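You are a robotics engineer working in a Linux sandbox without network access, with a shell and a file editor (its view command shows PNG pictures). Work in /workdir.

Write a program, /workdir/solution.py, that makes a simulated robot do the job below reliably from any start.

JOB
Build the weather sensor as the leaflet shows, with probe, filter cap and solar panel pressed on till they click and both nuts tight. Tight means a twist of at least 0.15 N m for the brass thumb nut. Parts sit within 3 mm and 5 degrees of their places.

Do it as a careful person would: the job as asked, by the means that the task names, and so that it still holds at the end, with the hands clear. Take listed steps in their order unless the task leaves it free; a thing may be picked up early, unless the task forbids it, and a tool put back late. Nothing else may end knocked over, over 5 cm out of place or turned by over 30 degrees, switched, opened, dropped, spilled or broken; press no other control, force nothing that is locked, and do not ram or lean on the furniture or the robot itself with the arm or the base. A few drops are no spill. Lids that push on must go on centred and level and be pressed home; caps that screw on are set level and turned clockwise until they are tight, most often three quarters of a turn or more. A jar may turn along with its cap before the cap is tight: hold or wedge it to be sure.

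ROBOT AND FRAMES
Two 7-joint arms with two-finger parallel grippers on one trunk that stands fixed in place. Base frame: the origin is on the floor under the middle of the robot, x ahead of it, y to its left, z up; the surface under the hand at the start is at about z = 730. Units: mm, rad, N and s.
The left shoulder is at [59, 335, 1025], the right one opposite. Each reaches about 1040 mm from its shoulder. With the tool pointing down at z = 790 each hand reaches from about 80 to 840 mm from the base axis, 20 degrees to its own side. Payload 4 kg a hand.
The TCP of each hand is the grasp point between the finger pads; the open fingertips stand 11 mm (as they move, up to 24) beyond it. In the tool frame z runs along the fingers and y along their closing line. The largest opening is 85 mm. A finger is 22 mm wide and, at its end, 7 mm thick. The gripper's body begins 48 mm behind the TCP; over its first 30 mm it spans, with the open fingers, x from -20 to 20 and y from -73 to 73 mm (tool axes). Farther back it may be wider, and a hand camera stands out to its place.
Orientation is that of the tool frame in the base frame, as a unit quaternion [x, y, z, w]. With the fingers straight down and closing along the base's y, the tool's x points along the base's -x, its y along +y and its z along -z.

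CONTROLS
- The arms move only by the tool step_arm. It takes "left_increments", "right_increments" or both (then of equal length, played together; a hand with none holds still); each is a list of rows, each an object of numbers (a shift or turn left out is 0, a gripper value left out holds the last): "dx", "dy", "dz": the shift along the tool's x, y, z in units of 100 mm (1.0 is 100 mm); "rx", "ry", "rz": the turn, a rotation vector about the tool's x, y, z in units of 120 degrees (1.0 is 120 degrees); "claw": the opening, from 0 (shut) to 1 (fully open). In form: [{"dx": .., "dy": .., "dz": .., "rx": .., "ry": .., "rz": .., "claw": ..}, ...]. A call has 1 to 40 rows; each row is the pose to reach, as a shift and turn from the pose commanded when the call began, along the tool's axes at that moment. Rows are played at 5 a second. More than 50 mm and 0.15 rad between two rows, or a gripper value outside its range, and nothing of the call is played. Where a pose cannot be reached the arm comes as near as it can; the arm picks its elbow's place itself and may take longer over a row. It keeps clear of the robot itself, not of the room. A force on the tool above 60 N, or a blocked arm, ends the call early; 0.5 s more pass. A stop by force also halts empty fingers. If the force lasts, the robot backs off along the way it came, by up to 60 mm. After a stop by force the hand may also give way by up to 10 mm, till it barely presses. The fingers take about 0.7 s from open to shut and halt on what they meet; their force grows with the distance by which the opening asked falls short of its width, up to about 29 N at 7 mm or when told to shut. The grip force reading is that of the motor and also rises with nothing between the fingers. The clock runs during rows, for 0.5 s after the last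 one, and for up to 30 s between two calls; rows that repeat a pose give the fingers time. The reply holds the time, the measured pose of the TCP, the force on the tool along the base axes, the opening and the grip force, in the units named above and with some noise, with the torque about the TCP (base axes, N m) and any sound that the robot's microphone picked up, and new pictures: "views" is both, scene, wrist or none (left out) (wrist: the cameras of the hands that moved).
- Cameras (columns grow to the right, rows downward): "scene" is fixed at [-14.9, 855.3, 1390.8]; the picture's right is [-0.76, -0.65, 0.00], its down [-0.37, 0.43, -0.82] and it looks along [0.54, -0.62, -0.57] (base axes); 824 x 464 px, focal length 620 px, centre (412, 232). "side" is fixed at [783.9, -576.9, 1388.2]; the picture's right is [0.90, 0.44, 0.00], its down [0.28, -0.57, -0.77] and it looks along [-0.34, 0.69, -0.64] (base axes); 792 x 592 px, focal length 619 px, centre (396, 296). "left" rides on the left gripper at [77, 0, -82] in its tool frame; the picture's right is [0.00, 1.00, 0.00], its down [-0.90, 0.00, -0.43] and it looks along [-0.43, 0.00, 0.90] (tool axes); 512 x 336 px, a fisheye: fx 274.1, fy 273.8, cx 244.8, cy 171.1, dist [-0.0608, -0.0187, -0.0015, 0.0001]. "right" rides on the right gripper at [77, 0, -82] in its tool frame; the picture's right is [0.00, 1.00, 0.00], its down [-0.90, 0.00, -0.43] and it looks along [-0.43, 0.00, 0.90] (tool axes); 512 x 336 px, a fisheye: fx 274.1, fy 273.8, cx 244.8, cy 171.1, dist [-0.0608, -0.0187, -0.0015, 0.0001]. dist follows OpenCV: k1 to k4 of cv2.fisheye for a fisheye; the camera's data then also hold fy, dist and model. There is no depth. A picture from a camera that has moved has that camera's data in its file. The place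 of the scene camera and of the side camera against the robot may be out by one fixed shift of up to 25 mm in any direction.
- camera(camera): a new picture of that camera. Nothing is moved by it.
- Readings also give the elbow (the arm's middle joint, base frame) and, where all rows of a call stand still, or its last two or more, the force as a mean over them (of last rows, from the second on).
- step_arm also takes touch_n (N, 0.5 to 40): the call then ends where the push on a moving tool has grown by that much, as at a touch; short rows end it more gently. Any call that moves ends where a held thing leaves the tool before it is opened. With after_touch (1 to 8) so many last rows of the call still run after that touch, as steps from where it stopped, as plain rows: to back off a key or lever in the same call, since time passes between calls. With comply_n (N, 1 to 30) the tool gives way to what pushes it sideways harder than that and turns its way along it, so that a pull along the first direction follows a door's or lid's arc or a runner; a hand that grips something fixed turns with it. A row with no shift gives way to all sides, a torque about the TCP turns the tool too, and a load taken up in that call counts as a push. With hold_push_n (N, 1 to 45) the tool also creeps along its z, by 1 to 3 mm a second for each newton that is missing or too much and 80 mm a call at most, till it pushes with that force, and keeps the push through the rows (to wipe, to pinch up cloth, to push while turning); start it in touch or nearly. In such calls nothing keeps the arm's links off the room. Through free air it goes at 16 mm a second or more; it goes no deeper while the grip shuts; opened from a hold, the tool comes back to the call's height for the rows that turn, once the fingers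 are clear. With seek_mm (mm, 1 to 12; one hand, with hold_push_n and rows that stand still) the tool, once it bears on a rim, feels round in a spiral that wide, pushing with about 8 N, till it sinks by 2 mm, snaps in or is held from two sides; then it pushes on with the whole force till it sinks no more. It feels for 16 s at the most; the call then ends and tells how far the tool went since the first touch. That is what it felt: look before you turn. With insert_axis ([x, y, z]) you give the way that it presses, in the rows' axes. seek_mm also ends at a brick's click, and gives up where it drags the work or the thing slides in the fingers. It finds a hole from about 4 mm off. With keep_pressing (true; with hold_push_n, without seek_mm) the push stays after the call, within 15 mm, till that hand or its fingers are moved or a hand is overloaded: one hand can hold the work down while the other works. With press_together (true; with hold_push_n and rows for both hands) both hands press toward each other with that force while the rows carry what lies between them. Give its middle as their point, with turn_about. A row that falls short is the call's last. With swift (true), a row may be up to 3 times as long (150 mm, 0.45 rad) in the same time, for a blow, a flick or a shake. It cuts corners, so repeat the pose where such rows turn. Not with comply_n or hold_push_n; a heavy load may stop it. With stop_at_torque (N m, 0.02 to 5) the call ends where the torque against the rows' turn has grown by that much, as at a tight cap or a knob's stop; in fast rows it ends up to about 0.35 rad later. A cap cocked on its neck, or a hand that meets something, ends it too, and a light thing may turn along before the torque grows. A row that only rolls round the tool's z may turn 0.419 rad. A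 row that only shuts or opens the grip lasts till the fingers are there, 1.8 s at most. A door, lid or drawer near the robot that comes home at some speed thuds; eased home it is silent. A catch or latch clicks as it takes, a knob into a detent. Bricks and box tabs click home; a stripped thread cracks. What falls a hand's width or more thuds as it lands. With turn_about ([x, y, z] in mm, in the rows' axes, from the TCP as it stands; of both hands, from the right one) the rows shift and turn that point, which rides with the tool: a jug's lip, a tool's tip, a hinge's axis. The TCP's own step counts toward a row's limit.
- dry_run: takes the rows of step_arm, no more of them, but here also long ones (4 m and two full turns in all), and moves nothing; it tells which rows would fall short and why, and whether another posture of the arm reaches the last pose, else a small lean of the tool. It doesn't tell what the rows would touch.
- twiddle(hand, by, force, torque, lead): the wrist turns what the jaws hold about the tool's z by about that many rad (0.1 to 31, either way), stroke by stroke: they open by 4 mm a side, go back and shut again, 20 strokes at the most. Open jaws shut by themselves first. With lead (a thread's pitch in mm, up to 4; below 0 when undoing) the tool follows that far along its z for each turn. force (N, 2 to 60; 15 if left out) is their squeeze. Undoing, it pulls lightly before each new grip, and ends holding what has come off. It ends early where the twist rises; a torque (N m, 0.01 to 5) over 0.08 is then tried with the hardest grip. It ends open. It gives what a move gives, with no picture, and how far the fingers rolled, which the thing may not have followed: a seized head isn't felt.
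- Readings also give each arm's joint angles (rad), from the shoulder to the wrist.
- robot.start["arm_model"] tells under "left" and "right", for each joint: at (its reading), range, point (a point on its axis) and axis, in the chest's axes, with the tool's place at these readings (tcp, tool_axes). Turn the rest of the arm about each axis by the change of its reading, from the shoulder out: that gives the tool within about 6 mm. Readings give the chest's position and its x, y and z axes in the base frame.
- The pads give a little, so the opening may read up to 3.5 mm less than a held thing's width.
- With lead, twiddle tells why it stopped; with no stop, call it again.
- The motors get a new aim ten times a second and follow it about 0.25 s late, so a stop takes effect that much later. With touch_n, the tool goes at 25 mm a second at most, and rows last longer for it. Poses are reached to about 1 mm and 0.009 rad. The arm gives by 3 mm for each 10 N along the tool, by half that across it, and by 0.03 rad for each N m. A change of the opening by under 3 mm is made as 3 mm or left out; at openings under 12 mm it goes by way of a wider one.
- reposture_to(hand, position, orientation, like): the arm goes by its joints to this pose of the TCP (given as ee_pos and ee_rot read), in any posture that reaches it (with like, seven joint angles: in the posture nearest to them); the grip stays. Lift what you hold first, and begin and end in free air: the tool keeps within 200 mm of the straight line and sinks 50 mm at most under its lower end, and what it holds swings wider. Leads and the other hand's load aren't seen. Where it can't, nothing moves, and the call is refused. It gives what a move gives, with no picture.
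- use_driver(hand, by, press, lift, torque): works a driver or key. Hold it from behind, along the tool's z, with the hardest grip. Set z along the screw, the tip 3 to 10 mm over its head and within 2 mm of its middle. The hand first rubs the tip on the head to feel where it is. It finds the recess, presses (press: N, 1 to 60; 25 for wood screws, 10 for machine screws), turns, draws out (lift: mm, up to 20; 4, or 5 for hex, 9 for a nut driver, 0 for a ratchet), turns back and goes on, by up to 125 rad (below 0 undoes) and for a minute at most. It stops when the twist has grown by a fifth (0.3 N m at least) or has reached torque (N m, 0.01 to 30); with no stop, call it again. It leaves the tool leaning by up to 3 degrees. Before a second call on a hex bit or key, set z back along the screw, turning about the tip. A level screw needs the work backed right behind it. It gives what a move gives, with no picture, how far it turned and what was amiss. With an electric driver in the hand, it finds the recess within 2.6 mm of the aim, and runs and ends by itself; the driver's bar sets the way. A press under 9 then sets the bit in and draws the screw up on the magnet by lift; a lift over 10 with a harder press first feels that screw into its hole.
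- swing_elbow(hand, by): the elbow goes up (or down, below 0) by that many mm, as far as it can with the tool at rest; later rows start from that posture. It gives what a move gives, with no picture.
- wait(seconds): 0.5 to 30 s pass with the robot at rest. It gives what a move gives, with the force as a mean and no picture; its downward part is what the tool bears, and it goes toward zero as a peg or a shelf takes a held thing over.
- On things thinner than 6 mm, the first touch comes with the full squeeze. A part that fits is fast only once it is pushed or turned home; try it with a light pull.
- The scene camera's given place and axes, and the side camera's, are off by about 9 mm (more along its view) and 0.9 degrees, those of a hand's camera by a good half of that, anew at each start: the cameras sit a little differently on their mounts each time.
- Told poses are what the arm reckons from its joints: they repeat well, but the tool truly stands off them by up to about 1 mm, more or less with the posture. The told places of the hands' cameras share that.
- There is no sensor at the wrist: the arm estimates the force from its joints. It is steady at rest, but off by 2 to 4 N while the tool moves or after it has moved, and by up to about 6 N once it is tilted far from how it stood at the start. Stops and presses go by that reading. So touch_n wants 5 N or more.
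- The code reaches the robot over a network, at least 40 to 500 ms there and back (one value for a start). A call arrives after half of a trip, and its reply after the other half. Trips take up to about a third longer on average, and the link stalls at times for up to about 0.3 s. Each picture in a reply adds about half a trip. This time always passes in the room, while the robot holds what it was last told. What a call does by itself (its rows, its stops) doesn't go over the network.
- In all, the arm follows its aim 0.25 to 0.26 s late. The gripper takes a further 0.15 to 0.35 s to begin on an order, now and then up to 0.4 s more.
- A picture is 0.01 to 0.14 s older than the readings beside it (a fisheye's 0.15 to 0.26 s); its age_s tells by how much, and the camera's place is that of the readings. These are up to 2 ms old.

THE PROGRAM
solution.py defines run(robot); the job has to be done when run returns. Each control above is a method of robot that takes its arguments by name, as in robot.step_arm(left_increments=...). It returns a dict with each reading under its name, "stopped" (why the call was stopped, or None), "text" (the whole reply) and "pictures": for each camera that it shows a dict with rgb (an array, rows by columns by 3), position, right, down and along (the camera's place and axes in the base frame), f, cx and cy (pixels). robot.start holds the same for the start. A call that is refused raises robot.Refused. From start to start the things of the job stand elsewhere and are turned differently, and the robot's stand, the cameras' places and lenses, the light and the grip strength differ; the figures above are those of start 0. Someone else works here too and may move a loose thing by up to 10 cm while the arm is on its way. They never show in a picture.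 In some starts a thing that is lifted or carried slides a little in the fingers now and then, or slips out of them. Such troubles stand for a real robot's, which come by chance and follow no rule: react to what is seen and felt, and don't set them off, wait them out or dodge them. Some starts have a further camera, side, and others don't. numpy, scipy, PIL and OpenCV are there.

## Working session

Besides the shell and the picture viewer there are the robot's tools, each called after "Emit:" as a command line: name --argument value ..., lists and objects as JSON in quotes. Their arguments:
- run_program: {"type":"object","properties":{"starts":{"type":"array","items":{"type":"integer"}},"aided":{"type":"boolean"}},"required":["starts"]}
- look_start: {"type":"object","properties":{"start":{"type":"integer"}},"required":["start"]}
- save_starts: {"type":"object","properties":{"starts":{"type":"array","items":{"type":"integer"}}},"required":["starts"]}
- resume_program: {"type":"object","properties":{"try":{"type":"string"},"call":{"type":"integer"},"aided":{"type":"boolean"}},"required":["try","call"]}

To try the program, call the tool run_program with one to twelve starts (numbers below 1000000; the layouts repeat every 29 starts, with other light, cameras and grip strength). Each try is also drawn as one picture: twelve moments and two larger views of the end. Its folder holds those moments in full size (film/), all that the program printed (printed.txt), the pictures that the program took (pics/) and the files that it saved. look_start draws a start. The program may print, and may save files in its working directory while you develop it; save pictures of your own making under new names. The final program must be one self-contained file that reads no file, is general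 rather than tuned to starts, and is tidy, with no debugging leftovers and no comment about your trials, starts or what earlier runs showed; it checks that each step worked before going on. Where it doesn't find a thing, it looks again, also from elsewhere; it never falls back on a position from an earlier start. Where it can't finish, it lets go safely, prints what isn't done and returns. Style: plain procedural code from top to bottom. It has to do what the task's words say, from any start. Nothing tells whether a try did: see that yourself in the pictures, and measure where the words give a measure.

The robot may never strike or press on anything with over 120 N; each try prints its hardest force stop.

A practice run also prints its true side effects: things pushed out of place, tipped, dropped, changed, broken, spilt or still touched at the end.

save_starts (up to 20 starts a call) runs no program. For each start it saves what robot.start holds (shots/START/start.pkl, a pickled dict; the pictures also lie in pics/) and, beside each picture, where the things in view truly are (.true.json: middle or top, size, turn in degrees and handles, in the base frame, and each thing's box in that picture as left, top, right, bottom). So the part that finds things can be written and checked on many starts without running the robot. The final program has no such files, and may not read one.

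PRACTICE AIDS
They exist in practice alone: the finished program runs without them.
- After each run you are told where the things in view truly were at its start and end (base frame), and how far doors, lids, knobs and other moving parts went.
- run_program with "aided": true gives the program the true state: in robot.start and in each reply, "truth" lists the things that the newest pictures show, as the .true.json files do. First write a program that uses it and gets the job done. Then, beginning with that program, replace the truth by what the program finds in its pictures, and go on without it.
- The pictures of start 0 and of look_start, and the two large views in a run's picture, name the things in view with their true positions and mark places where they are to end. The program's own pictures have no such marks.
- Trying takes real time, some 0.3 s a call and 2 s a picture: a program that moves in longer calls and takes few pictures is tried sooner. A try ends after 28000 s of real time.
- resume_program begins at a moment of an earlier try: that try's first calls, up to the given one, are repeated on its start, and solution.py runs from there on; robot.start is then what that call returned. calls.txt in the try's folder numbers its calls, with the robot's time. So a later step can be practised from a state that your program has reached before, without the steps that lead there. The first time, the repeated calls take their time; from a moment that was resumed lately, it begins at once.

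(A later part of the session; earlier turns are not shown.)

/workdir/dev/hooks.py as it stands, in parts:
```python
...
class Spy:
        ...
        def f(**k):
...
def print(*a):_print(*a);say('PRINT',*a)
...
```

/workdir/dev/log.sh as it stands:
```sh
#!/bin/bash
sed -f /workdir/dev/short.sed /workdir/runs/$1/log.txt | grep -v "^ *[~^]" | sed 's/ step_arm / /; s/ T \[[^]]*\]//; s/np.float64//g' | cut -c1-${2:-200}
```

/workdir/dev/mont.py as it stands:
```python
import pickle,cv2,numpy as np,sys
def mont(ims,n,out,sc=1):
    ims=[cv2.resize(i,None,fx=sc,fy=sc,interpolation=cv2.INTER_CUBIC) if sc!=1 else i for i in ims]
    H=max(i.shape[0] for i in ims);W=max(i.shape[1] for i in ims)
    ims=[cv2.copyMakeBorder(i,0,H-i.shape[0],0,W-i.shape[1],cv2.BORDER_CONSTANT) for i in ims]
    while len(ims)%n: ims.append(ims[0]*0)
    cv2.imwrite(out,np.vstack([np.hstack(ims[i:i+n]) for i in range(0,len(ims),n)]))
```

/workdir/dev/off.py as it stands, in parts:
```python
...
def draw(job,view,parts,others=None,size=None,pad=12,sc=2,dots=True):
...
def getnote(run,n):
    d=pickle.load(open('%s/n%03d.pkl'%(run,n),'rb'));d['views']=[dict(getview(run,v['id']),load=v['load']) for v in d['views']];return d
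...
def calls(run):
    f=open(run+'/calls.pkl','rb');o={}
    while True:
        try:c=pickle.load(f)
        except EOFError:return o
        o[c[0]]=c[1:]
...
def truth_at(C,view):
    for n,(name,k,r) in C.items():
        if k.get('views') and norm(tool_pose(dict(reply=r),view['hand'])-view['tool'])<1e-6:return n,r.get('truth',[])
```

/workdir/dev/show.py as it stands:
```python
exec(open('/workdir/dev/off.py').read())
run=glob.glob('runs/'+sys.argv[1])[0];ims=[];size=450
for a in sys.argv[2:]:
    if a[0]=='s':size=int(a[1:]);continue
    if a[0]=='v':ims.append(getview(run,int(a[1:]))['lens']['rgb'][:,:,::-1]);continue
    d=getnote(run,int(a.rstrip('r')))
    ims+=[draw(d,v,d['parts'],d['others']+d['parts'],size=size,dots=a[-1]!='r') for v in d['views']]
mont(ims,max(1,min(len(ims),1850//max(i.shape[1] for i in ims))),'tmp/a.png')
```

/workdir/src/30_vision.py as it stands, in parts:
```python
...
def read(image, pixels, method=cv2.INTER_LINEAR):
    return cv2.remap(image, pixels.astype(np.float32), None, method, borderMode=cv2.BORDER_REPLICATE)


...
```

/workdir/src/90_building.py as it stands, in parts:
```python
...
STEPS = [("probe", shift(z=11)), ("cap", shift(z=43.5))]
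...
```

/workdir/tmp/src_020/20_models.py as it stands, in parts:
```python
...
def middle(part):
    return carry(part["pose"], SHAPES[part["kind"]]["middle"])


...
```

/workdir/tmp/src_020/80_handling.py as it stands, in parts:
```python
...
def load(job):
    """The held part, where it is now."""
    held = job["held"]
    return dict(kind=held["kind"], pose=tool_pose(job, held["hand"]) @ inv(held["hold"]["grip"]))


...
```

Emit:
run_program --starts '[147,149,152,154,159,160,162,163,167,169]' --aided true

```text
start 147: the program ran to its end; ended at 2591 s after 939 calls; force stops 0; side effects: none; picture: runs/021_start147/film.png
truly, at the start (base frame, mm): shield foot middle [563.0, 85.0, 794.0], turned -90.0 degrees; louvre plate middle [663.0, 256.0, 752.0], turned -25.0 degrees; louvre spacer middle [408.0, 81.0, 739.0], turned -147.0 degrees; louvre spacer middle [655.0, 160.0, 750.0], turned 33.0 degrees; louvre plate middle [488.0, 368.0, 752.0], turned 5.0 degrees; louvre spacer middle [480.0, 148.0, 750.0], turned 132.0 degrees; louvre spacer middle [576.0, -108.0, 750.0], turned -57.0 degrees; louvre plate middle [686.0, 453.0, 752.0], turned -2.0 degrees; louvre spacer middle [465.0, -135.0, 750.0], turned -2.0 degrees; louvre spacer middle [492.0, -234.0, 750.0], turned -107.0 degrees; shield roof middle [704.0, -15.0, 754.0], turned -93.0 degrees; humidity probe middle [446.0, 284.0, 752.0], turned -159.0 degrees; filter cap middle [572.0, -183.0, 751.0], turned -61.0 degrees; brass thumb nut middle [432.0, -117.0, 737.0], turned 84.0 degrees; brass thumb nut middle [614.0, -210.0, 748.0], turned -90.0 degrees; solar panel middle [743.0, -221.0, 752.0], turned -146.0 degrees
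truly, at the end (base frame, mm): shield foot middle [564.0, 85.0, 794.0], turned -90.0 degrees; louvre plate middle [564.0, 84.0, 771.0], turned -90.0 degrees; louvre spacer middle [564.0, 118.0, 782.0], turned -152.0 degrees; louvre spacer middle [564.0, 50.0, 803.0], turned 116.0 degrees; louvre plate middle [565.0, 84.0, 792.0], turned -90.0 degrees; louvre spacer middle [564.0, 50.0, 782.0], turned 133.0 degrees; louvre spacer middle [564.0, 119.0, 803.0], turned 150.0 degrees; louvre plate middle [565.0, 84.0, 812.0], turned -90.0 degrees; louvre spacer middle [564.0, 118.0, 823.0], turned -10.0 degrees; louvre spacer middle [564.0, 50.0, 823.0], turned -107.0 degrees; shield roof middle [565.0, 84.0, 834.0], turned -90.0 degrees; humidity probe middle [564.0, 85.0, 774.0], turned -89.0 degrees; brass thumb nut middle [564.0, 51.0, 848.0], turned 18.0 degrees; brass thumb nut middle [561.0, 58.0, 862.0], turned -84.0 degrees; solar panel middle [743.0, -221.0, 752.0], turned -146.0 degrees; blue project board middle [621.0, 85.0, 735.0], turned -90.0 degrees
Trying again: DROP probe 51.
Trying again: the probe is not where it was.
Trying again: the probe does not go on.
Trying again: DROP spacer 46.
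Trying again: DROP spacer 62.
Trying again: DROP spacer 63.
Trying again: there is no way to take the spacer.
Trying again: there is no way to take the spacer.
Trying again: the spacer is not where it was.
Trying again: the spacer is not where it was.
Trying again: a move was stopped: stopped (left hand): the held thing left the tool; the commanded pose is now the measured one.
Trying again: a move was stopped: stopped in row 3 (left hand): the held thing left the tool; the commanded pose is now the measured one.
Trying again: DROP nut 51.
END riders 13 t 2587.5 real 4203

start 149: the program ran to its end; ended at 1738 s after 586 calls; force stops 0; side effects: none; picture: runs/021_start149/film.png
truly, at the start (base frame, mm): shield foot middle [563.0, 185.0, 794.0], turned -90.0 degrees; louvre plate middle [563.0, 360.0, 752.0], turned -87.0 degrees; louvre spacer middle [471.0, 123.0, 750.0], turned -154.0 degrees; louvre spacer middle [646.0, 188.0, 750.0], turned 82.0 degrees; louvre plate middle [465.0, 512.0, 752.0], turned 97.0 degrees; louvre spacer middle [561.0, 85.0, 750.0], turned 67.0 degrees; louvre spacer middle [565.0, 36.0, 750.0], turned -72.0 degrees; louvre plate middle [678.0, 553.0, 752.0], turned 160.0 degrees; louvre spacer middle [524.0, 36.0, 750.0], turned 116.0 degrees; louvre spacer middle [526.0, -75.0, 750.0], turned 110.0 degrees; shield roof middle [700.0, 27.0, 754.0], turned 2.0 degrees; humidity probe middle [436.0, 294.0, 752.0], turned 125.0 degrees; filter cap middle [432.0, 76.0, 740.0], turned -21.0 degrees; brass thumb nut middle [487.0, -103.0, 748.0], turned 26.0 degrees; brass thumb nut middle [446.0, -105.0, 737.0], turned -167.0 degrees; solar panel middle [741.0, -146.0, 752.0], turned 116.0 degrees
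truly, at the end (base frame, mm): shield foot middle [563.0, 185.0, 794.0], turned -90.0 degrees; louvre plate middle [564.0, 184.0, 771.0], turned -90.0 degrees; louvre spacer middle [563.0, 220.0, 782.0], turned -154.0 degrees; louvre spacer middle [563.0, 151.0, 823.0], turned -116.0 degrees; louvre plate middle [563.0, 184.0, 792.0], turned 90.0 degrees; louvre spacer middle [563.0, 151.0, 782.0], turned 67.0 degrees; louvre spacer middle [563.0, 151.0, 803.0], turned -61.0 degrees; louvre plate middle [564.0, 185.0, 812.0], turned 90.0 degrees; louvre spacer middle [563.0, 219.0, 803.0], turned 127.0 degrees; louvre spacer middle [562.0, 198.0, 814.0], turned 114.0 degrees; shield roof middle [700.0, 27.0, 754.0], turned 2.0 degrees; humidity probe middle [563.0, 185.0, 774.0], turned 90.0 degrees; filter cap middle [563.0, 185.0, 795.0], turned -20.0 degrees; brass thumb nut middle [487.0, -103.0, 748.0], turned 26.0 degrees; brass thumb nut middle [446.0, -105.0, 737.0], turned -167.0 degrees; solar panel middle [741.0, -146.0, 752.0], turned 116.0 degrees
Trying again: DROP probe 38.
Trying again: DROP spacer 49.
Trying again: DROP spacer 19.
Trying again: there is no way to take the spacer.
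Trying again: there is no way to take the spacer.
Trying again: there is no way to take the spacer.
Trying again: there is no way to take the spacer.
Trying again: there is no way to take the spacer.
Stopped, as no spacer was found. Not done: spacer, roof, nut, nut, panel.
END riders 10 t 1737.6 real 2929

start 152: the program ran to its end; ended at 1066 s after 386 calls; force stops 0; side effects: none; picture: runs/021_start152/film.png
truly, at the start (base frame, mm): shield foot middle [613.0, 185.0, 794.0], turned -90.0 degrees; louvre plate middle [613.0, 360.0, 752.0], turned -87.0 degrees; louvre spacer middle [480.0, 135.0, 739.0], turned 89.0 degrees; louvre spacer middle [696.0, 178.0, 750.0], turned 114.0 degrees; louvre plate middle [553.0, 587.0, 750.0], turned -102.0 degrees; louvre spacer middle [551.0, -100.0, 750.0], turned -139.0 degrees; louvre spacer middle [707.0, 246.0, 750.0], turned 52.0 degrees; louvre plate middle [753.0, 435.0, 752.0], turned -85.0 degrees; louvre spacer middle [549.0, 69.0, 750.0], turned 92.0 degrees; louvre spacer middle [521.0, 132.0, 750.0], turned -166.0 degrees; shield roof middle [753.0, 85.0, 754.0], turned -93.0 degrees; humidity probe middle [481.0, 374.0, 752.0], turned 1.0 degrees; filter cap middle [483.0, 176.0, 740.0], turned -100.0 degrees; brass thumb nut middle [484.0, 37.0, 737.0], turned -16.0 degrees; brass thumb nut middle [603.0, -150.0, 748.0], turned -155.0 degrees; solar panel middle [801.0, -136.0, 752.0], turned -161.0 degrees
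truly, at the end (base frame, mm): shield foot middle [614.0, 185.0, 794.0], turned -90.0 degrees; louvre plate middle [614.0, 184.0, 771.0], turned -89.0 degrees; louvre spacer middle [480.0, 135.0, 739.0], turned 89.0 degrees; louvre spacer middle [614.0, 151.0, 782.0], turned 112.0 degrees; louvre plate middle [693.0, 362.0, 752.0], turned -148.0 degrees; louvre spacer middle [551.0, -100.0, 750.0], turned -139.0 degrees; louvre spacer middle [707.0, 246.0, 750.0], turned 52.0 degrees; louvre plate middle [593.0, 280.0, 777.0], turned -98.0 degrees; louvre spacer middle [549.0, 69.0, 750.0], turned 92.0 degrees; louvre spacer middle [614.0, 219.0, 783.0], turned -166.0 degrees; shield roof middle [753.0, 85.0, 754.0], turned -93.0 degrees; humidity probe middle [614.0, 185.0, 774.0], turned 89.0 degrees; filter cap middle [614.0, 185.0, 795.0], turned -99.0 degrees; brass thumb nut middle [484.0, 37.0, 737.0], turned -16.0 degrees; brass thumb nut middle [603.0, -150.0, 748.0], turned -155.0 degrees; solar panel middle [801.0, -136.0, 752.0], turned -161.0 degrees
Trying again: a move was stopped: stopped (left hand): the held thing left the tool; the commanded pose is now the measured one.
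Trying again: DROP plate 78.
Trying again: the plate does not go on.
Trying again: the plate is not where it was.
Trying again: the plate does not go on.
Trying again: the plate is not where it was.
Trying again: the plate does not go on.
Trying again: the plate does not go on.
Trying again: the plate is not where it was.
Trying again: the plate does not go on.
Stopped, as too much went wrong. Not done: plate, spacer, spacer, plate, spacer, spacer, roof, nut, nut, panel.
END riders 5 t 1066.2 real 2386

start 154: the program ran to its end; ended at 1887 s after 650 calls; force stops 0; side effects: none; picture: runs/021_start154/film.png
truly, at the start (base frame, mm): shield foot middle [613.0, 85.0, 794.0], turned -90.0 degrees; louvre plate middle [613.0, 260.0, 752.0], turned -87.0 degrees; louvre spacer middle [554.0, -49.0, 750.0], turned 119.0 degrees; louvre spacer middle [819.0, 147.0, 750.0], turned 83.0 degrees; louvre plate middle [495.0, 425.0, 751.0], turned -122.0 degrees; louvre spacer middle [485.0, -67.0, 739.0], turned 80.0 degrees; louvre spacer middle [740.0, -83.0, 750.0], turned -8.0 degrees; louvre plate middle [753.0, 335.0, 752.0], turned -85.0 degrees; louvre spacer middle [530.0, -209.0, 750.0], turned 123.0 degrees; louvre spacer middle [607.0, -217.0, 750.0], turned -72.0 degrees; shield roof middle [751.0, 11.0, 754.0], turned -93.0 degrees; humidity probe middle [467.0, 230.0, 752.0], turned 58.0 degrees; filter cap middle [531.0, 71.0, 751.0], turned 88.0 degrees; brass thumb nut middle [573.0, -155.0, 748.0], turned -46.0 degrees; brass thumb nut middle [522.0, -128.0, 748.0], turned 10.0 degrees; solar panel middle [679.0, -251.0, 752.0], turned 15.0 degrees
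truly, at the end (base frame, mm): shield foot middle [614.0, 85.0, 794.0], turned -90.0 degrees; louvre plate middle [613.0, 85.0, 771.0], turned -90.0 degrees; louvre spacer middle [614.0, 51.0, 782.0], turned 124.0 degrees; louvre spacer middle [614.0, 119.0, 803.0], turned 113.0 degrees; louvre plate middle [613.0, 85.0, 812.0], turned -90.0 degrees; louvre spacer middle [613.0, 119.0, 782.0], turned 50.0 degrees; louvre spacer middle [614.0, 52.0, 803.0], turned 0.0 degrees; louvre plate middle [614.0, 85.0, 792.0], turned -90.0 degrees; louvre spacer middle [594.0, 94.0, 758.0], turned -3.0 degrees; louvre spacer middle [614.0, 51.0, 823.0], turned -66.0 degrees; shield roof middle [751.0, 11.0, 754.0], turned -93.0 degrees; humidity probe middle [614.0, 85.0, 774.0], turned 90.0 degrees; filter cap middle [614.0, 85.0, 795.0], turned 48.0 degrees; brass thumb nut middle [573.0, -155.0, 748.0], turned -46.0 degrees; brass thumb nut middle [522.0, -128.0, 748.0], turned 10.0 degrees; solar panel middle [587.0, -66.0, 752.0], turned 0.0 degrees
Trying again: DROP probe 26.
Trying again: the fingers shut to 0 mm on the cap.
Trying again: DROP plate 53.
Trying again: DROP spacer 49.
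Trying again: the spacer is not where it was.
Trying again: the spacer is not where it was.
Trying again: the spacer is not where it was.
Trying again: there is no way to take the spacer.
Trying again: there is no way to take the spacer.
Trying again: there is no way to take the spacer.
Stopped, as no spacer was found. Not done: spacer, roof, nut, nut, panel.
END riders 10 t 1886.5 real 3328

start 159: the program ran to its end; ended at 1037 s after 295 calls; force stops 0; side effects: none; picture: runs/021_start159/film.png
truly, at the start (base frame, mm): shield foot middle [567.0, 220.0, 794.0], turned 89.0 degrees; louvre plate middle [563.0, 360.0, 752.0], turned -87.0 degrees; louvre spacer middle [412.0, 132.0, 739.0], turned -29.0 degrees; louvre spacer middle [664.0, 311.0, 750.0], turned -160.0 degrees; louvre plate middle [477.0, 578.0, 748.0], turned 32.0 degrees; louvre spacer middle [443.0, -69.0, 739.0], turned -4.0 degrees; louvre spacer middle [678.0, 270.0, 750.0], turned 158.0 degrees; louvre plate middle [650.0, 570.0, 752.0], turned -16.0 degrees; louvre spacer middle [599.0, -72.0, 750.0], turned 174.0 degrees; louvre spacer middle [562.0, 52.0, 750.0], turned -81.0 degrees; shield roof middle [703.0, 85.0, 754.0], turned -93.0 degrees; humidity probe middle [462.0, 375.0, 763.0], turned -15.0 degrees; filter cap middle [432.0, 70.0, 740.0], turned 131.0 degrees; brass thumb nut middle [460.0, 155.0, 748.0], turned -35.0 degrees; brass thumb nut middle [552.0, 16.0, 748.0], turned 148.0 degrees; solar panel middle [751.0, -73.0, 752.0], turned 164.0 degrees
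truly, at the end (base frame, mm): shield foot middle [567.0, 220.0, 794.0], turned 89.0 degrees; louvre plate middle [568.0, 221.0, 771.0], turned -91.0 degrees; louvre spacer middle [412.0, 132.0, 739.0], turned -29.0 degrees; louvre spacer middle [567.0, 254.0, 782.0], turned -161.0 degrees; louvre plate middle [477.0, 578.0, 748.0], turned 32.0 degrees; louvre spacer middle [443.0, -69.0, 739.0], turned -4.0 degrees; louvre spacer middle [567.0, 186.0, 782.0], turned 158.0 degrees; louvre plate middle [561.0, 351.0, 752.0], turned 89.0 degrees; louvre spacer middle [599.0, -72.0, 750.0], turned 174.0 degrees; louvre spacer middle [562.0, 52.0, 750.0], turned -81.0 degrees; shield roof middle [703.0, 85.0, 754.0], turned -93.0 degrees; humidity probe middle [567.0, 220.0, 774.0], turned -91.0 degrees; filter cap middle [567.0, 220.0, 795.0], turned 123.0 degrees; brass thumb nut middle [460.0, 155.0, 748.0], turned -35.0 degrees; brass thumb nut middle [552.0, 16.0, 748.0], turned 148.0 degrees; solar panel middle [751.0, -73.0, 752.0], turned 164.0 degrees
Trying again: DROP probe 118.
Trying again: DROP plate 58.
Trying again: the fingers shut to 0 mm on the plate.
Trying again: the fingers shut to 0 mm on the plate.
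Trying again: the fingers shut to 0 mm on the plate.
Trying again: the fingers shut to 0 mm on the plate.
Trying again: the fingers shut to 0 mm on the plate.
Trying again: the fingers shut to 0 mm on the plate.
Trying again: the fingers shut to 0 mm on the plate.
Trying again: the fingers shut to 0 mm on the plate.
Stopped, as too much went wrong. Not done: plate, spacer, spacer, plate, spacer, spacer, roof, nut, nut, panel.
END riders 5 t 1037.2 real 2200

start 160: the program ran to its end; ended at 1119 s after 318 calls; force stops 0; side effects: none; picture: runs/021_start160/film.png
truly, at the start (base frame, mm): shield foot middle [563.0, 135.0, 794.0], turned -90.0 degrees; louvre plate middle [563.0, 310.0, 752.0], turned -87.0 degrees; louvre spacer middle [479.0, 211.0, 750.0], turned 85.0 degrees; louvre spacer middle [690.0, 162.0, 750.0], turned 136.0 degrees; louvre plate middle [524.0, 555.0, 750.0], turned 57.0 degrees; louvre spacer middle [491.0, -162.0, 750.0], turned -178.0 degrees; louvre spacer middle [581.0, -19.0, 750.0], turned 145.0 degrees; louvre plate middle [703.0, 385.0, 752.0], turned -85.0 degrees; louvre spacer middle [416.0, 112.0, 739.0], turned -60.0 degrees; louvre spacer middle [441.0, -45.0, 739.0], turned 33.0 degrees; shield roof middle [703.0, 35.0, 754.0], turned -93.0 degrees; humidity probe middle [435.0, 277.0, 752.0], turned 67.0 degrees; filter cap middle [462.0, -195.0, 751.0], turned 92.0 degrees; brass thumb nut middle [535.0, -14.0, 748.0], turned 94.0 degrees; brass thumb nut middle [486.0, -57.0, 748.0], turned -106.0 degrees; solar panel middle [695.0, -107.0, 752.0], turned 56.0 degrees
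truly, at the end (base frame, mm): shield foot middle [564.0, 135.0, 794.0], turned -90.0 degrees; louvre plate middle [564.0, 266.0, 752.0], turned 90.0 degrees; louvre spacer middle [479.0, 211.0, 750.0], turned 85.0 degrees; louvre spacer middle [690.0, 162.0, 750.0], turned 136.0 degrees; louvre plate middle [524.0, 555.0, 750.0], turned 57.0 degrees; louvre spacer middle [491.0, -162.0, 750.0], turned -178.0 degrees; louvre spacer middle [581.0, -19.0, 750.0], turned 145.0 degrees; louvre plate middle [703.0, 385.0, 752.0], turned -85.0 degrees; louvre spacer middle [416.0, 112.0, 739.0], turned -60.0 degrees; louvre spacer middle [441.0, -45.0, 739.0], turned 33.0 degrees; shield roof middle [703.0, 35.0, 754.0], turned -93.0 degrees; humidity probe middle [564.0, 135.0, 774.0], turned 90.0 degrees; filter cap middle [564.0, 135.0, 795.0], turned 91.0 degrees; brass thumb nut middle [535.0, -14.0, 748.0], turned 94.0 degrees; brass thumb nut middle [486.0, -57.0, 748.0], turned -106.0 degrees; solar panel middle [695.0, -107.0, 752.0], turned 56.0 degrees
Trying again: DROP probe 47.
Trying again: the probe does not go on.
Trying again: DROP plate 47.
Trying again: the fingers shut to 0 mm on the plate.
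Trying again: the fingers shut to 0 mm on the plate.
Trying again: the fingers shut to 0 mm on the plate.
Trying again: the fingers shut to 0 mm on the plate.
Trying again: the fingers shut to 0 mm on the plate.
Trying again: the fingers shut to 0 mm on the plate.
Trying again: the fingers shut to 0 mm on the plate.
Trying again: the fingers shut to 0 mm on the plate.
Stopped, as too much went wrong. Not done: plate, spacer, spacer, plate, spacer, spacer, plate, spacer, spacer, roof, nut, nut, panel.
END riders 2 t 1118.7 real 2160

start 162: the program ran to its end; ended at 2054 s after 632 calls; force stops 0; side effects: none; picture: runs/021_start162/film.png
truly, at the start (base frame, mm): shield foot middle [663.0, 185.0, 794.0], turned -90.0 degrees; louvre plate middle [663.0, 360.0, 752.0], turned -87.0 degrees; louvre spacer middle [560.0, 152.0, 750.0], turned -56.0 degrees; louvre spacer middle [732.0, 263.0, 750.0], turned -1.0 degrees; louvre plate middle [634.0, 538.0, 752.0], turned -6.0 degrees; louvre spacer middle [647.0, -109.0, 750.0], turned 153.0 degrees; louvre spacer middle [685.0, 1.0, 750.0], turned 13.0 degrees; louvre plate middle [799.0, 520.0, 752.0], turned -164.0 degrees; louvre spacer middle [541.0, 113.0, 739.0], turned -27.0 degrees; louvre spacer middle [629.0, -51.0, 750.0], turned -163.0 degrees; shield roof middle [816.0, 83.0, 754.0], turned -6.0 degrees; humidity probe middle [512.0, 342.0, 752.0], turned 115.0 degrees; filter cap middle [528.0, 257.0, 740.0], turned -57.0 degrees; brass thumb nut middle [562.0, -121.0, 748.0], turned -109.0 degrees; brass thumb nut middle [581.0, 20.0, 748.0], turned 64.0 degrees; solar panel middle [852.0, -78.0, 752.0], turned 5.0 degrees
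truly, at the end (base frame, mm): shield foot middle [664.0, 185.0, 794.0], turned -90.0 degrees; louvre plate middle [664.0, 184.0, 771.0], turned -90.0 degrees; louvre spacer middle [664.0, 219.0, 782.0], turned -54.0 degrees; louvre spacer middle [664.0, 152.0, 782.0], turned -3.0 degrees; louvre plate middle [664.0, 184.0, 791.0], turned -91.0 degrees; louvre spacer middle [664.0, 219.0, 823.0], turned 150.0 degrees; louvre spacer middle [664.0, 219.0, 803.0], turned 17.0 degrees; louvre plate middle [664.0, 184.0, 812.0], turned -90.0 degrees; louvre spacer middle [664.0, 151.0, 803.0], turned -27.0 degrees; louvre spacer middle [664.0, 151.0, 823.0], turned -165.0 degrees; shield roof middle [663.0, 184.0, 835.0], turned -90.0 degrees; humidity probe middle [664.0, 185.0, 774.0], turned 89.0 degrees; filter cap middle [664.0, 185.0, 795.0], turned -58.0 degrees; brass thumb nut middle [635.0, 225.0, 835.0], turned 154.0 degrees; brass thumb nut middle [664.0, 151.0, 848.0], turned 56.0 degrees; solar panel middle [852.0, -78.0, 752.0], turned 5.0 degrees
Trying again: DROP plate 23.
Trying again: DROP plate 36.
Trying again: DROP plate 86.
Trying again: a move was stopped: stopped in row 3 (left hand): the held thing left the tool; the commanded pose is now the measured one.
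Trying again: DROP nut 82.
Trying again: DROP nut 9.
Trying again: the foot was not found again.
Trying again: the foot was not found again.
Trying again: the foot was not found again.
Trying again: the foot was not found again.
Trying again: the foot was not found again.
Trying again: the foot was not found again.
Trying again: the foot was not found again.
Trying again: the foot was not found again.
Stopped, as too much went wrong. Not done: nut, panel.
END riders 13 t 2054.4 real 3790

start 163: the program ran to its end; ended at 1016 s after 467 calls; force stops 0; side effects: none; picture: runs/021_start163/film.png
truly, at the start (base frame, mm): shield foot middle [563.0, 85.0, 794.0], turned -90.0 degrees; louvre plate middle [563.0, 260.0, 752.0], turned -87.0 degrees; louvre spacer middle [522.0, -65.0, 750.0], turned -29.0 degrees; louvre spacer middle [604.0, -8.0, 750.0], turned 32.0 degrees; louvre plate middle [540.0, 497.0, 751.0], turned -99.0 degrees; louvre spacer middle [558.0, -66.0, 750.0], turned 22.0 degrees; louvre spacer middle [697.0, 185.0, 750.0], turned -137.0 degrees; louvre plate middle [695.0, 410.0, 752.0], turned -151.0 degrees; louvre spacer middle [500.0, -196.0, 750.0], turned 106.0 degrees; louvre spacer middle [447.0, -80.0, 739.0], turned -165.0 degrees; shield roof middle [704.0, -15.0, 754.0], turned -93.0 degrees; humidity probe middle [465.0, 259.0, 763.0], turned -162.0 degrees; filter cap middle [471.0, 60.0, 751.0], turned -128.0 degrees; brass thumb nut middle [554.0, -210.0, 748.0], turned -90.0 degrees; brass thumb nut middle [473.0, -149.0, 748.0], turned -83.0 degrees; solar panel middle [714.0, -223.0, 752.0], turned 19.0 degrees
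truly, at the end (base frame, mm): shield foot middle [564.0, 85.0, 794.0], turned -90.0 degrees; louvre plate middle [593.0, 151.0, 804.0], turned -97.0 degrees; louvre spacer middle [522.0, -65.0, 750.0], turned -29.0 degrees; louvre spacer middle [604.0, -8.0, 750.0], turned 32.0 degrees; louvre plate middle [540.0, 497.0, 751.0], turned -99.0 degrees; louvre spacer middle [558.0, -66.0, 750.0], turned 22.0 degrees; louvre spacer middle [697.0, 185.0, 750.0], turned -137.0 degrees; louvre plate middle [692.0, 410.0, 752.0], turned -150.0 degrees; louvre spacer middle [500.0, -196.0, 750.0], turned 106.0 degrees; louvre spacer middle [447.0, -80.0, 739.0], turned -165.0 degrees; shield roof middle [704.0, -15.0, 754.0], turned -93.0 degrees; humidity probe middle [564.0, 85.0, 774.0], turned 89.0 degrees; filter cap middle [564.0, 85.0, 795.0], turned -128.0 degrees; brass thumb nut middle [554.0, -210.0, 748.0], turned -90.0 degrees; brass thumb nut middle [473.0, -149.0, 748.0], turned -83.0 degrees; solar panel middle [714.0, -223.0, 752.0], turned 19.0 degrees
Trying again: DROP probe 71.
Trying again: DROP plate 77.
Stopped, as too much went wrong. Not done: plate, spacer, spacer, plate, spacer, spacer, plate, spacer, spacer, roof, nut, nut, panel.
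END riders 2 t 1015.5 real 1970

start 167: the program ran to its end; ended at 863 s after 198 calls; force stops 0; side effects: none; picture: runs/021_start167/film.png
truly, at the start (base frame, mm): shield foot middle [613.0, 135.0, 794.0], turned -90.0 degrees; louvre plate middle [613.0, 310.0, 752.0], turned -87.0 degrees; louvre spacer middle [663.0, -123.0, 750.0], turned 24.0 degrees; louvre spacer middle [660.0, -65.0, 750.0], turned -150.0 degrees; louvre plate middle [498.0, 488.0, 749.0], turned -6.0 degrees; louvre spacer middle [631.0, -166.0, 750.0], turned -144.0 degrees; louvre spacer middle [736.0, 165.0, 750.0], turned 52.0 degrees; louvre plate middle [739.0, 488.0, 752.0], turned 165.0 degrees; louvre spacer middle [596.0, 51.0, 750.0], turned -63.0 degrees; louvre spacer middle [542.0, -162.0, 750.0], turned -57.0 degrees; shield roof middle [766.0, 33.0, 754.0], turned 0.0 degrees; humidity probe middle [494.0, 218.0, 752.0], turned 10.0 degrees; filter cap middle [469.0, 170.0, 740.0], turned 128.0 degrees; brass thumb nut middle [583.0, -183.0, 748.0], turned 93.0 degrees; brass thumb nut middle [600.0, -66.0, 748.0], turned -1.0 degrees; solar panel middle [726.0, -207.0, 752.0], turned -113.0 degrees
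truly, at the end (base frame, mm): shield foot middle [614.0, 135.0, 794.0], turned -90.0 degrees; louvre plate middle [620.0, 278.0, 752.0], turned 89.0 degrees; louvre spacer middle [663.0, -123.0, 750.0], turned 24.0 degrees; louvre spacer middle [660.0, -65.0, 750.0], turned -150.0 degrees; louvre plate middle [498.0, 488.0, 749.0], turned -6.0 degrees; louvre spacer middle [631.0, -166.0, 750.0], turned -144.0 degrees; louvre spacer middle [736.0, 165.0, 750.0], turned 52.0 degrees; louvre plate middle [739.0, 488.0, 752.0], turned 165.0 degrees; louvre spacer middle [596.0, 51.0, 750.0], turned -63.0 degrees; louvre spacer middle [542.0, -162.0, 750.0], turned -57.0 degrees; shield roof middle [766.0, 33.0, 754.0], turned 0.0 degrees; humidity probe middle [614.0, 135.0, 774.0], turned -90.0 degrees; filter cap middle [614.0, 135.0, 795.0], turned 120.0 degrees; brass thumb nut middle [583.0, -183.0, 748.0], turned 93.0 degrees; brass thumb nut middle [600.0, -66.0, 748.0], turned -1.0 degrees; solar panel middle [726.0, -207.0, 752.0], turned -113.0 degrees
Trying again: DROP plate 59.
Trying again: the fingers shut to 0 mm on the plate.
Trying again: the fingers shut to 0 mm on the plate.
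Trying again: the fingers shut to 0 mm on the plate.
Trying again: the fingers shut to 0 mm on the plate.
Trying again: the fingers shut to 0 mm on the plate.
Trying again: the fingers shut to 0 mm on the plate.
Trying again: the fingers shut to 0 mm on the plate.
Trying again: the fingers shut to 0 mm on the plate.
Stopped, as too much went wrong. Not done: plate, spacer, spacer, plate, spacer, spacer, plate, spacer, spacer, roof, nut, nut, panel.
END riders 2 t 863.2 real 1734

start 169: the program ran to its end; ended at 1095 s after 478 calls; force stops 0; side effects: none; picture: runs/021_start169/film.png
truly, at the start (base frame, mm): shield foot middle [613.0, 235.0, 794.0], turned -90.0 degrees; louvre plate middle [613.0, 410.0, 752.0], turned -87.0 degrees; louvre spacer middle [510.0, 100.0, 750.0], turned -87.0 degrees; louvre spacer middle [706.0, 327.0, 750.0], turned 31.0 degrees; louvre plate middle [554.0, 581.0, 752.0], turned 127.0 degrees; louvre spacer middle [485.0, 187.0, 739.0], turned 135.0 degrees; louvre spacer middle [743.0, 235.0, 750.0], turned 41.0 degrees; louvre plate middle [753.0, 485.0, 752.0], turned -85.0 degrees; louvre spacer middle [477.0, 70.0, 739.0], turned -115.0 degrees; louvre spacer middle [454.0, 190.0, 739.0], turned 86.0 degrees; shield roof middle [729.0, 55.0, 754.0], turned -74.0 degrees; humidity probe middle [493.0, 338.0, 752.0], turned 1.0 degrees; filter cap middle [515.0, 65.0, 751.0], turned -154.0 degrees; brass thumb nut middle [627.0, -96.0, 748.0], turned 125.0 degrees; brass thumb nut middle [599.0, 47.0, 748.0], turned 149.0 degrees; solar panel middle [710.0, -106.0, 752.0], turned 112.0 degrees
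truly, at the end (base frame, mm): shield foot middle [614.0, 235.0, 794.0], turned -90.0 degrees; louvre plate middle [613.0, 235.0, 772.0], turned -90.0 degrees; louvre spacer middle [510.0, 100.0, 750.0], turned -87.0 degrees; louvre spacer middle [614.0, 269.0, 783.0], turned 30.0 degrees; louvre plate middle [581.0, 565.0, 752.0], turned 180.0 degrees; louvre spacer middle [485.0, 187.0, 739.0], turned 135.0 degrees; louvre spacer middle [613.0, 201.0, 783.0], turned 46.0 degrees; louvre plate middle [659.0, 232.0, 793.0], turned -90.0 degrees; louvre spacer middle [477.0, 70.0, 739.0], turned -115.0 degrees; louvre spacer middle [454.0, 190.0, 739.0], turned 86.0 degrees; shield roof middle [729.0, 55.0, 754.0], turned -74.0 degrees; humidity probe middle [614.0, 235.0, 774.0], turned -89.0 degrees; filter cap middle [614.0, 235.0, 795.0], turned -155.0 degrees; brass thumb nut middle [627.0, -96.0, 748.0], turned 125.0 degrees; brass thumb nut middle [599.0, 47.0, 748.0], turned 149.0 degrees; solar panel middle [710.0, -106.0, 752.0], turned 112.0 degrees
Trying again: the fingers shut to 0 mm on the plate.
Trying again: DROP plate 3.
Stopped, as too much went wrong. Not done: plate, spacer, spacer, plate, spacer, spacer, roof, nut, nut, panel.
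END riders 5 t 1095.2 real 1716
```

```bash
cd /workdir; cat > tmp/t.py <<'E'
exec(open('/workdir/dev/off.py').read())
for run in sorted(glob.glob('runs/0*')):
  if not os.path.exists(run+'/calls.pkl') or not glob.glob(run+'/job*.pkl'):continue
  C=calls(run);J=[(int(f[-6:-4]),)+pickle.load(open(f,'rb')) for f in sorted(glob.glob(run+'/job*.pkl'))]
  for n,(name,k,r) in C.items():
    if r.get('stopped') and 'left the tool' in r['stopped']:
      h='left' if '(left' in r['stopped'] else 'right';st,_,job=[j for j in J if j[1]<n][-1]
      g=[m for m in C if m<n and any(x.get('claw')==0 for x in C[m][1].get(h+'_increments',[]))][-1]
      print(run[5:],STEPS[st][0],st,name,'calls since grasp',n-g,'t %.1f'%(r['time']-C[g][2]['time']),'to foot',(np.array(r[h+'_ee_pos'])-job['foot']['pose'][:3,3]).round(),'from',(np.array(C[g][2][h+'_ee_pos'])-job['foot']['pose'][:3,3]).round())
E
python tmp/t.py; for r in 152 163 169; do echo == $r; dev/log.sh 021_start$r 170 | sed -n '/^DROP plate/,$p' | grep -v "tap\|touch" | head -16 | cut -c1-150; done
```

```text
019_start113 plate 5 reposture_to calls since grasp 3 t 5.8 to foot [ 14.  15. 174.] from [139. 312.  33.]
019_start89 panel 14 reposture_to calls since grasp 3 t 4.9 to foot [  80. -220.  178.] from [ 183. -301.   27.]
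020_start119 spacer 6 step_arm calls since grasp 1 t 1.1 to foot [-203.  -40.   77.] from [-202.  -40.   21.]
020_start137 plate 5 reposture_to calls since grasp 3 t 4.7 to foot [  0.   0. 174.] from [140. 251.  33.]
020_start142 plate 8 reposture_to calls since grasp 3 t 4.5 to foot [  6. 168. 176.] from [-52. 342.  33.]
021_start147 roof 11 reposture_to calls since grasp 3 t 5.1 to foot [   9. -141.  176.] from [   3. -189.   38.]
021_start147 nut 13 step_arm calls since grasp 1 t 1.2 to foot [ -23. -219.   85.] from [ -23. -219.   30.]
021_start152 probe 0 reposture_to calls since grasp 3 t 6.5 to foot [-20. -51. 175.] from [-133.  189.   28.]
021_start162 roof 11 step_arm calls since grasp 1 t 1.3 to foot [ 144. -101.   94.] from [ 144. -101.   39.]
== 152
DROP plate 78 of 282
PRINT Trying again: DROP plate 78.
 foot 0.65 2 0 -0.8 0.1 0 0 0.5 n37
 tips True 0.84 0.8 0.8 0 0 0 -0.6
 on seat 0.20 -0.1 0.8 -1.7 2.2 0 0.2 n38
 on seat 0.20 -0.1 0.8 -1.7 2.2 0 0.2 n39
 search plate [([616.0, 258.0, 800.0], 62, 0.28), ([615.0, 266.0, 805.0], 52, 0.24)] n40
 search plate [([616.0, 175.0, 796.0], 26, 0.25), ([616.0, 175.0, 795.0], 26, 0.23)] n41
 PLAN plate [553. 587. 750.] tilt 6 left seat lean 0 cost 1.5
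 inspect plate 0.79 0.1 -0.7 0 -0.6 -0.1 -0.1 n42
 grasp 61.2 0.2 0.2 0.6 0 0 0.1
 grip 0.66 0 0.4 0.5 0.1 -0.2 -0.3 n43
 foot 0.66 1 -0.3 -1.2 0 0 0 0.6 n44
 tips False 0.85 0 -0.1 0 0 0 -0.1
 grip 0.73 0 0 0 0 0 0 n45
 down True 18.0 of 55.5
== 163
DROP plate 77 of 175
PRINT Trying again: DROP plate 77.
 foot 0.56 2 0.2 -0.3 0 0 0 0 n21
 on seat 0.14 0 0.5 0.9 0.3 0 0 n22
 on seat 0.16 -0.1 0.4 75.6 -0.5 0 -0.1 n23
 search plate [([592.0, 151.0, 804.0], 61, 0.57), ([591.0, 151.0, 804.0], 59, 0.34)] n24
 PLAN plate [694. 410. 752.] tilt 0 left stand lean 0 cost 0.6
 inspect plate 0.75 -0.1 -0.1 0.1 0 0 0 n25
 grasp 60.7 0 0 0.1 0.2 0.2 0.1
 set down True -0.2 0.2 -0.3 0.1 0 0
 PLAN plate [690. 410. 752.] tilt 0 left stand lean 0 cost 0.6
 inspect plate 0.74 -0.4 -0.2 0.1 0 0 0.2 n26
 grasp 60.7 0.3 -0.3 0.2 0.2 0.1 0.1
 set down True 0.4 0.2 -0.5 0.1 0 -0.1
 PLAN plate [690. 410. 752.] tilt 0 left stand lean 0 cost 0.6
 inspect plate 0.77 0.4 -0.5 -0.1 0 0 0 n27
== 169
DROP plate 3 of 189
PRINT Trying again: DROP plate 3.
 foot 0.26 6 0.1 0.4 0 0 0 0.3 n33
 on seat 0.16 -1.2 -0.4 0.1 0.2 -0.1 0.3 n34
 on seat 0.16 -1.2 -0.4 0.1 0.2 -0.1 0.3 n35
 search plate [([659.0, 232.0, 793.0], 53, 0.64), ([659.0, 232.0, 793.0], 53, 0.64)] n36
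 foot again 0.47 0 1.4 0.1 0.2 0 0.2 n37
 foot 0.49 2 -0.1 0.4 0 0 0 0.2 n38
 tips True 0.65 0.1 -1.5 0 0 0 -0.6
 PLAN plate [554. 581. 752.] tilt 0 left stand lean 0 cost 1.3
 inspect plate 0.69 0.3 0 0.2 0 0 0 n39
 grasp 60.7 -0.1 0.4 0.3 0 0.3 -0.3
 set down True 0.1 0.3 -0.6 -0.1 -0.3 0.1
 PLAN plate [581. 565. 752.] tilt 0 left stand lean 0 cost 0.9
 inspect plate 0.67 -0.7 0.3 0.2 0 0 -0.2 n40
 grasp 60.7 0.1 0.1 0.1 0 0.1 -0.1
```

```bash
cd /workdir && dev/log.sh 021_start162 170 | sed -n '/^DROP nut 82/,$p' | grep -v "tap\|touch" | head -44 | cut -c1-140; echo;  dev/log.sh 021_start147 170 | sed -n '/^DROP nut/,$p' | grep -v "tap\|touch" | head -20 | cut -c1-140; python dev/show.py '021_start152' 41 s200
```

```text
DROP nut 82 of 154
PRINT Trying again: DROP nut 82.
 foot 0.56 2 0.1 0.2 0.1 0 0 -0.1 n91
 tips True 0.46 0.9 0.3 0 0 0 0.4
 on seat 0.10 0.3 0.5 -0.8 -0.1 0.1 0 n92
 on seat 0.10 0.3 0.5 -0.8 -0.1 0.1 0 n93
 search nut [([617.0, 79.0, 748.0], 0, 0.71)] n94
 PLAN nut [617. 79. 748.] tilt 0 left seat lean 0 cost 1.8
 inspect nut 0.55 -0.2 -0.1 0 0 0 0 n95
 grasp 22.4 -0.5 0.2 0.2 0.1 -0.1 0
 grip 0.73 0 0.3 -0.4 0 -0.2 0 n96
 foot 0.52 2 0 -0.2 0 0 0 0.1 n97
 tips True 0.59 1.2 0.7 0 0 0 0
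 grip 0.71 0 0 -0.2 0 -0.2 0 n98
 foot 0.44 2 -2.6 -1.1 0 0 0 0.1 n99
 tips False 0.45 -1.2 0.6 0 0 0 0.1
 down True 10.6 of 12.0
 down True 10.2 of 12.0
 foot 0.51 4 0.9 0.7 0 0 0 -0.2 n100
 tips True 0.27 -2.0 -0.3 0 0 0 0.6
 on seat 0.80 -0.4 -0.2 9.4 0.6 -0.1 0 n101
STEP 13 nut call 414 t 1042.4 real 2323
 PLAN nut [ 563. -121. 748.] tilt 0 left seat lean 0 cost 1.7
 inspect nut 0.51 0.6 0.2 0 0 0 0 n102
 grasp 22.8 0.2 0 0.3 0.2 0 0.1
DROP nut 9 of 353
PRINT Trying again: DROP nut 9.
 foot 0.39 6 0.5 -3.2 0 0 0 0.5 n103
 tips False 0.39 -3.0 1.3 0 0 0 0.5
 on seat 0.09 -0.1 0.2 -0.3 -0.1 0.1 0 n104
 on seat 0.09 -0.1 0.2 -0.3 -0.1 0.1 0 n105
 search nut [] n106
 search nut [] n107
 survey panel:0:0.64
 foot 0.36 6 0.3 0.1 0 0 0 0.8 n108
 tips False 0.35 0.3 1.6 0 0 0 1.1
 on seat 0.09 0.5 0.4 -1.2 -0.1 0.2 0 n109
 on seat 0.09 0.5 0.4 -1.2 -0.1 0.2 0 n110
 search nut [] n111
 search nut [] n112
 survey panel:0:0.62
 foot 0.38 6 -0.4 -0.2 0 0 0 0 n113
 tips False 0.29 0.5 1.9 0 0 0 1.6
 on seat 0.06 -0.2 0.6 1.8 -0.1 0 0 n114

DROP nut 51 of 256
PRINT Trying again: DROP nut 51.
 foot 0.58 2 -0.2 -0.1 0 0 0 -0.1 n154
 tips False 0.34 0.8 0.2 0 0 0 0.3
 on seat 0.11 -0.3 0.1 0.3 0 0 0 n155
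 on seat 0.11 -0.3 0.1 0.3 0 0 0 n156
 search nut [] n157
 search nut [] n158
 survey panel:0:0.68
 foot 0.59 2 0.1 0.1 0 0 0 -0.1 n159
 tips False 0.47 0.3 1.2 0 0 0 0.3
 on seat 0.12 -0.3 0.2 0.4 0 0.1 0 n160
 on seat 0.12 -0.3 0.2 0.4 0 0.1 0 n161
 search nut [] n162
 search nut [] n163
 survey panel:0:0.70
 foot 0.58 2 0.2 -0.2 0 0 0 0.1 n164
 tips False 0.40 1.1 0.8 0 0 0 -0.4
 on seat 0.11 -0.2 0 0.6 0 0 0 n165
 on seat 0.11 -0.2 0 0.6 0 0 0 n166
```

View /workdir/tmp/a.png

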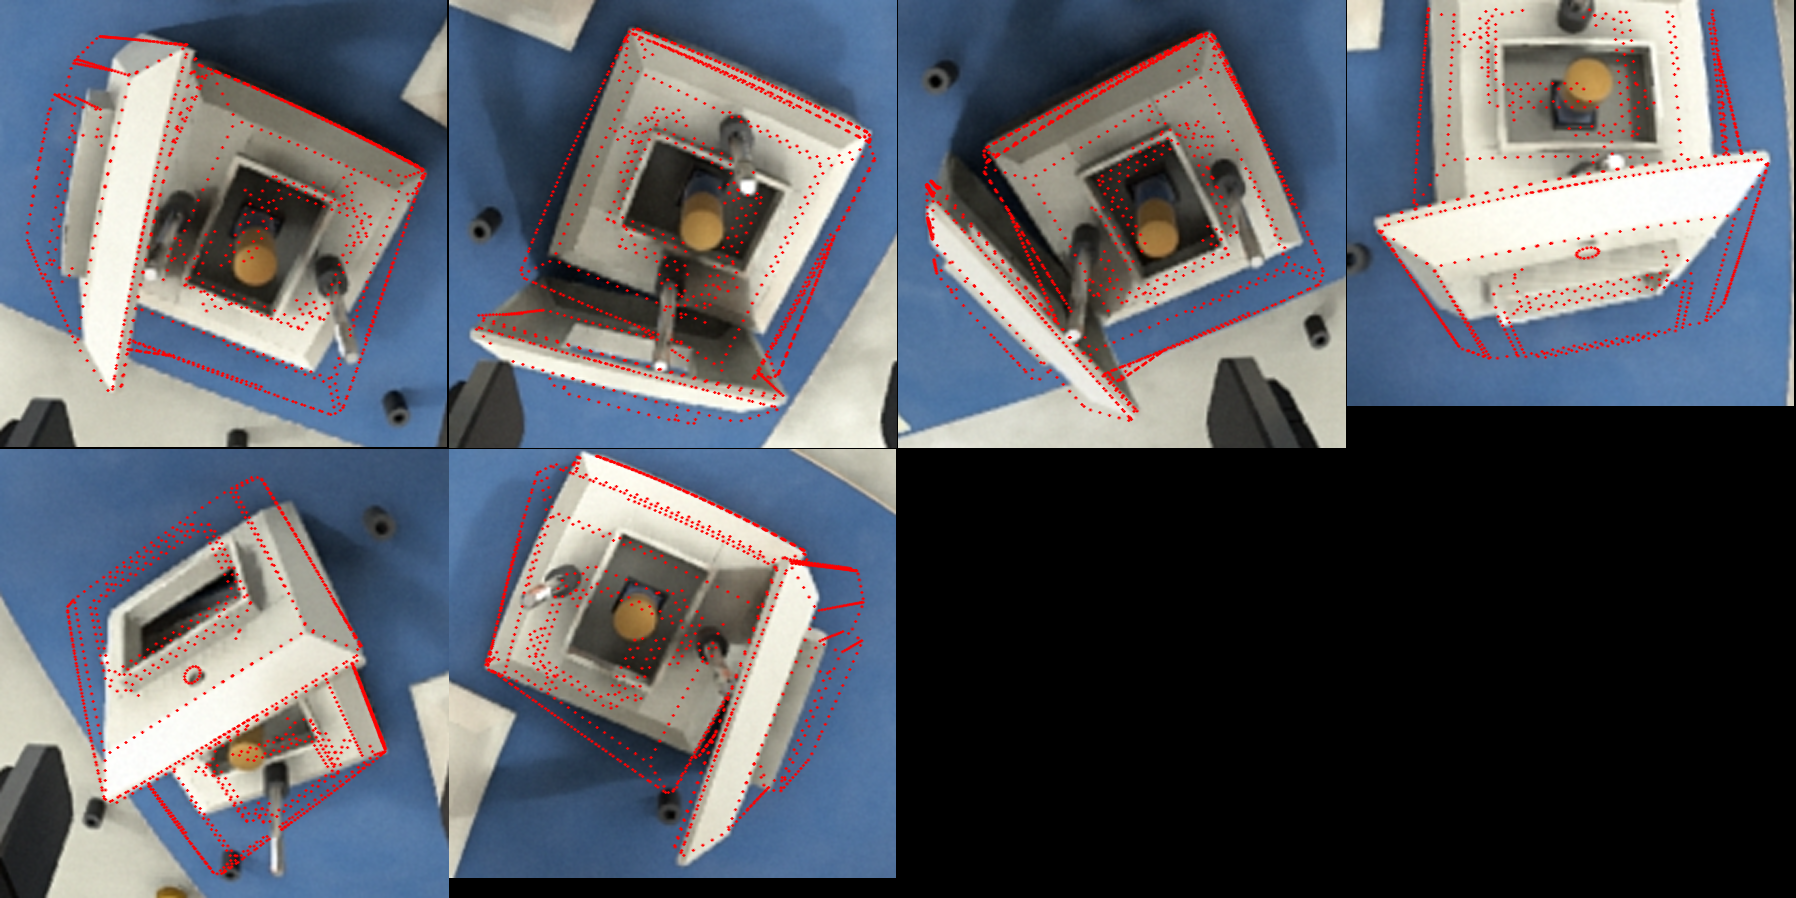

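```bash
cd /workdir && cat > tmp/t.py <<'E'
exec(open('/workdir/dev/off.py').read())
ims=[]
for run,ns in (('runs/021_start162',(99,103,113)),('runs/021_start147',(154,159))):
  C=calls(run)
  for n in ns:
    d=getnote(run,n);v=d['views'][-1];ims.append(draw(d,v,d['parts'],d['others']+d['parts'],size=170))
    print(n,[(t['name'][-4:],t['centre'],t['tilt'],t['yaw']) for t in truth_at(C,v)[1] if t['name'][-4:] in('roof','foot',' nut')],middle(d['parts'][0]).round(1))
mont(ims,5,'tmp/a.png')
E
python tmp/t.py
```

```text
99 [('foot', [664.0, 185.0, 794.0], 0, -90.0), ('roof', [664.0, 184.0, 834.0], 0, -90.0), (' nut', [562.0, -121.0, 748.0], 0, -109.0), (' nut', [664.0, 152.0, 861.0], 0, 48.0)] [664.7 182.9 794.2]
103 [('foot', [664.0, 185.0, 794.0], 0, -90.0), ('roof', [663.0, 184.0, 835.0], 17, -90.0), (' nut', [635.0, 225.0, 835.0], 163, 154.0), (' nut', [664.0, 151.0, 848.0], 0, 56.0)] [667.2 184.3 794.2]
113 [('foot', [664.0, 185.0, 794.0], 0, -90.0), ('roof', [663.0, 184.0, 835.0], 17, -90.0), (' nut', [635.0, 225.0, 835.0], 163, 154.0), (' nut', [664.0, 151.0, 848.0], 0, 56.0)] [667.2 184.2 794.2]
154 [('foot', [564.0, 85.0, 794.0], 0, -90.0), ('roof', [565.0, 84.0, 834.0], 0, -90.0), (' nut', [564.0, 51.0, 848.0], 0, 18.0), (' nut', [561.0, 58.0, 862.0], 0, -84.0)] [564.1  84.2 793.3]
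159 [('foot', [564.0, 85.0, 794.0], 0, -90.0), ('roof', [565.0, 84.0, 834.0], 0, -90.0), (' nut', [564.0, 51.0, 848.0], 0, 18.0), (' nut', [561.0, 58.0, 862.0], 0, -84.0)] [563.9  84.3 793.3]
```

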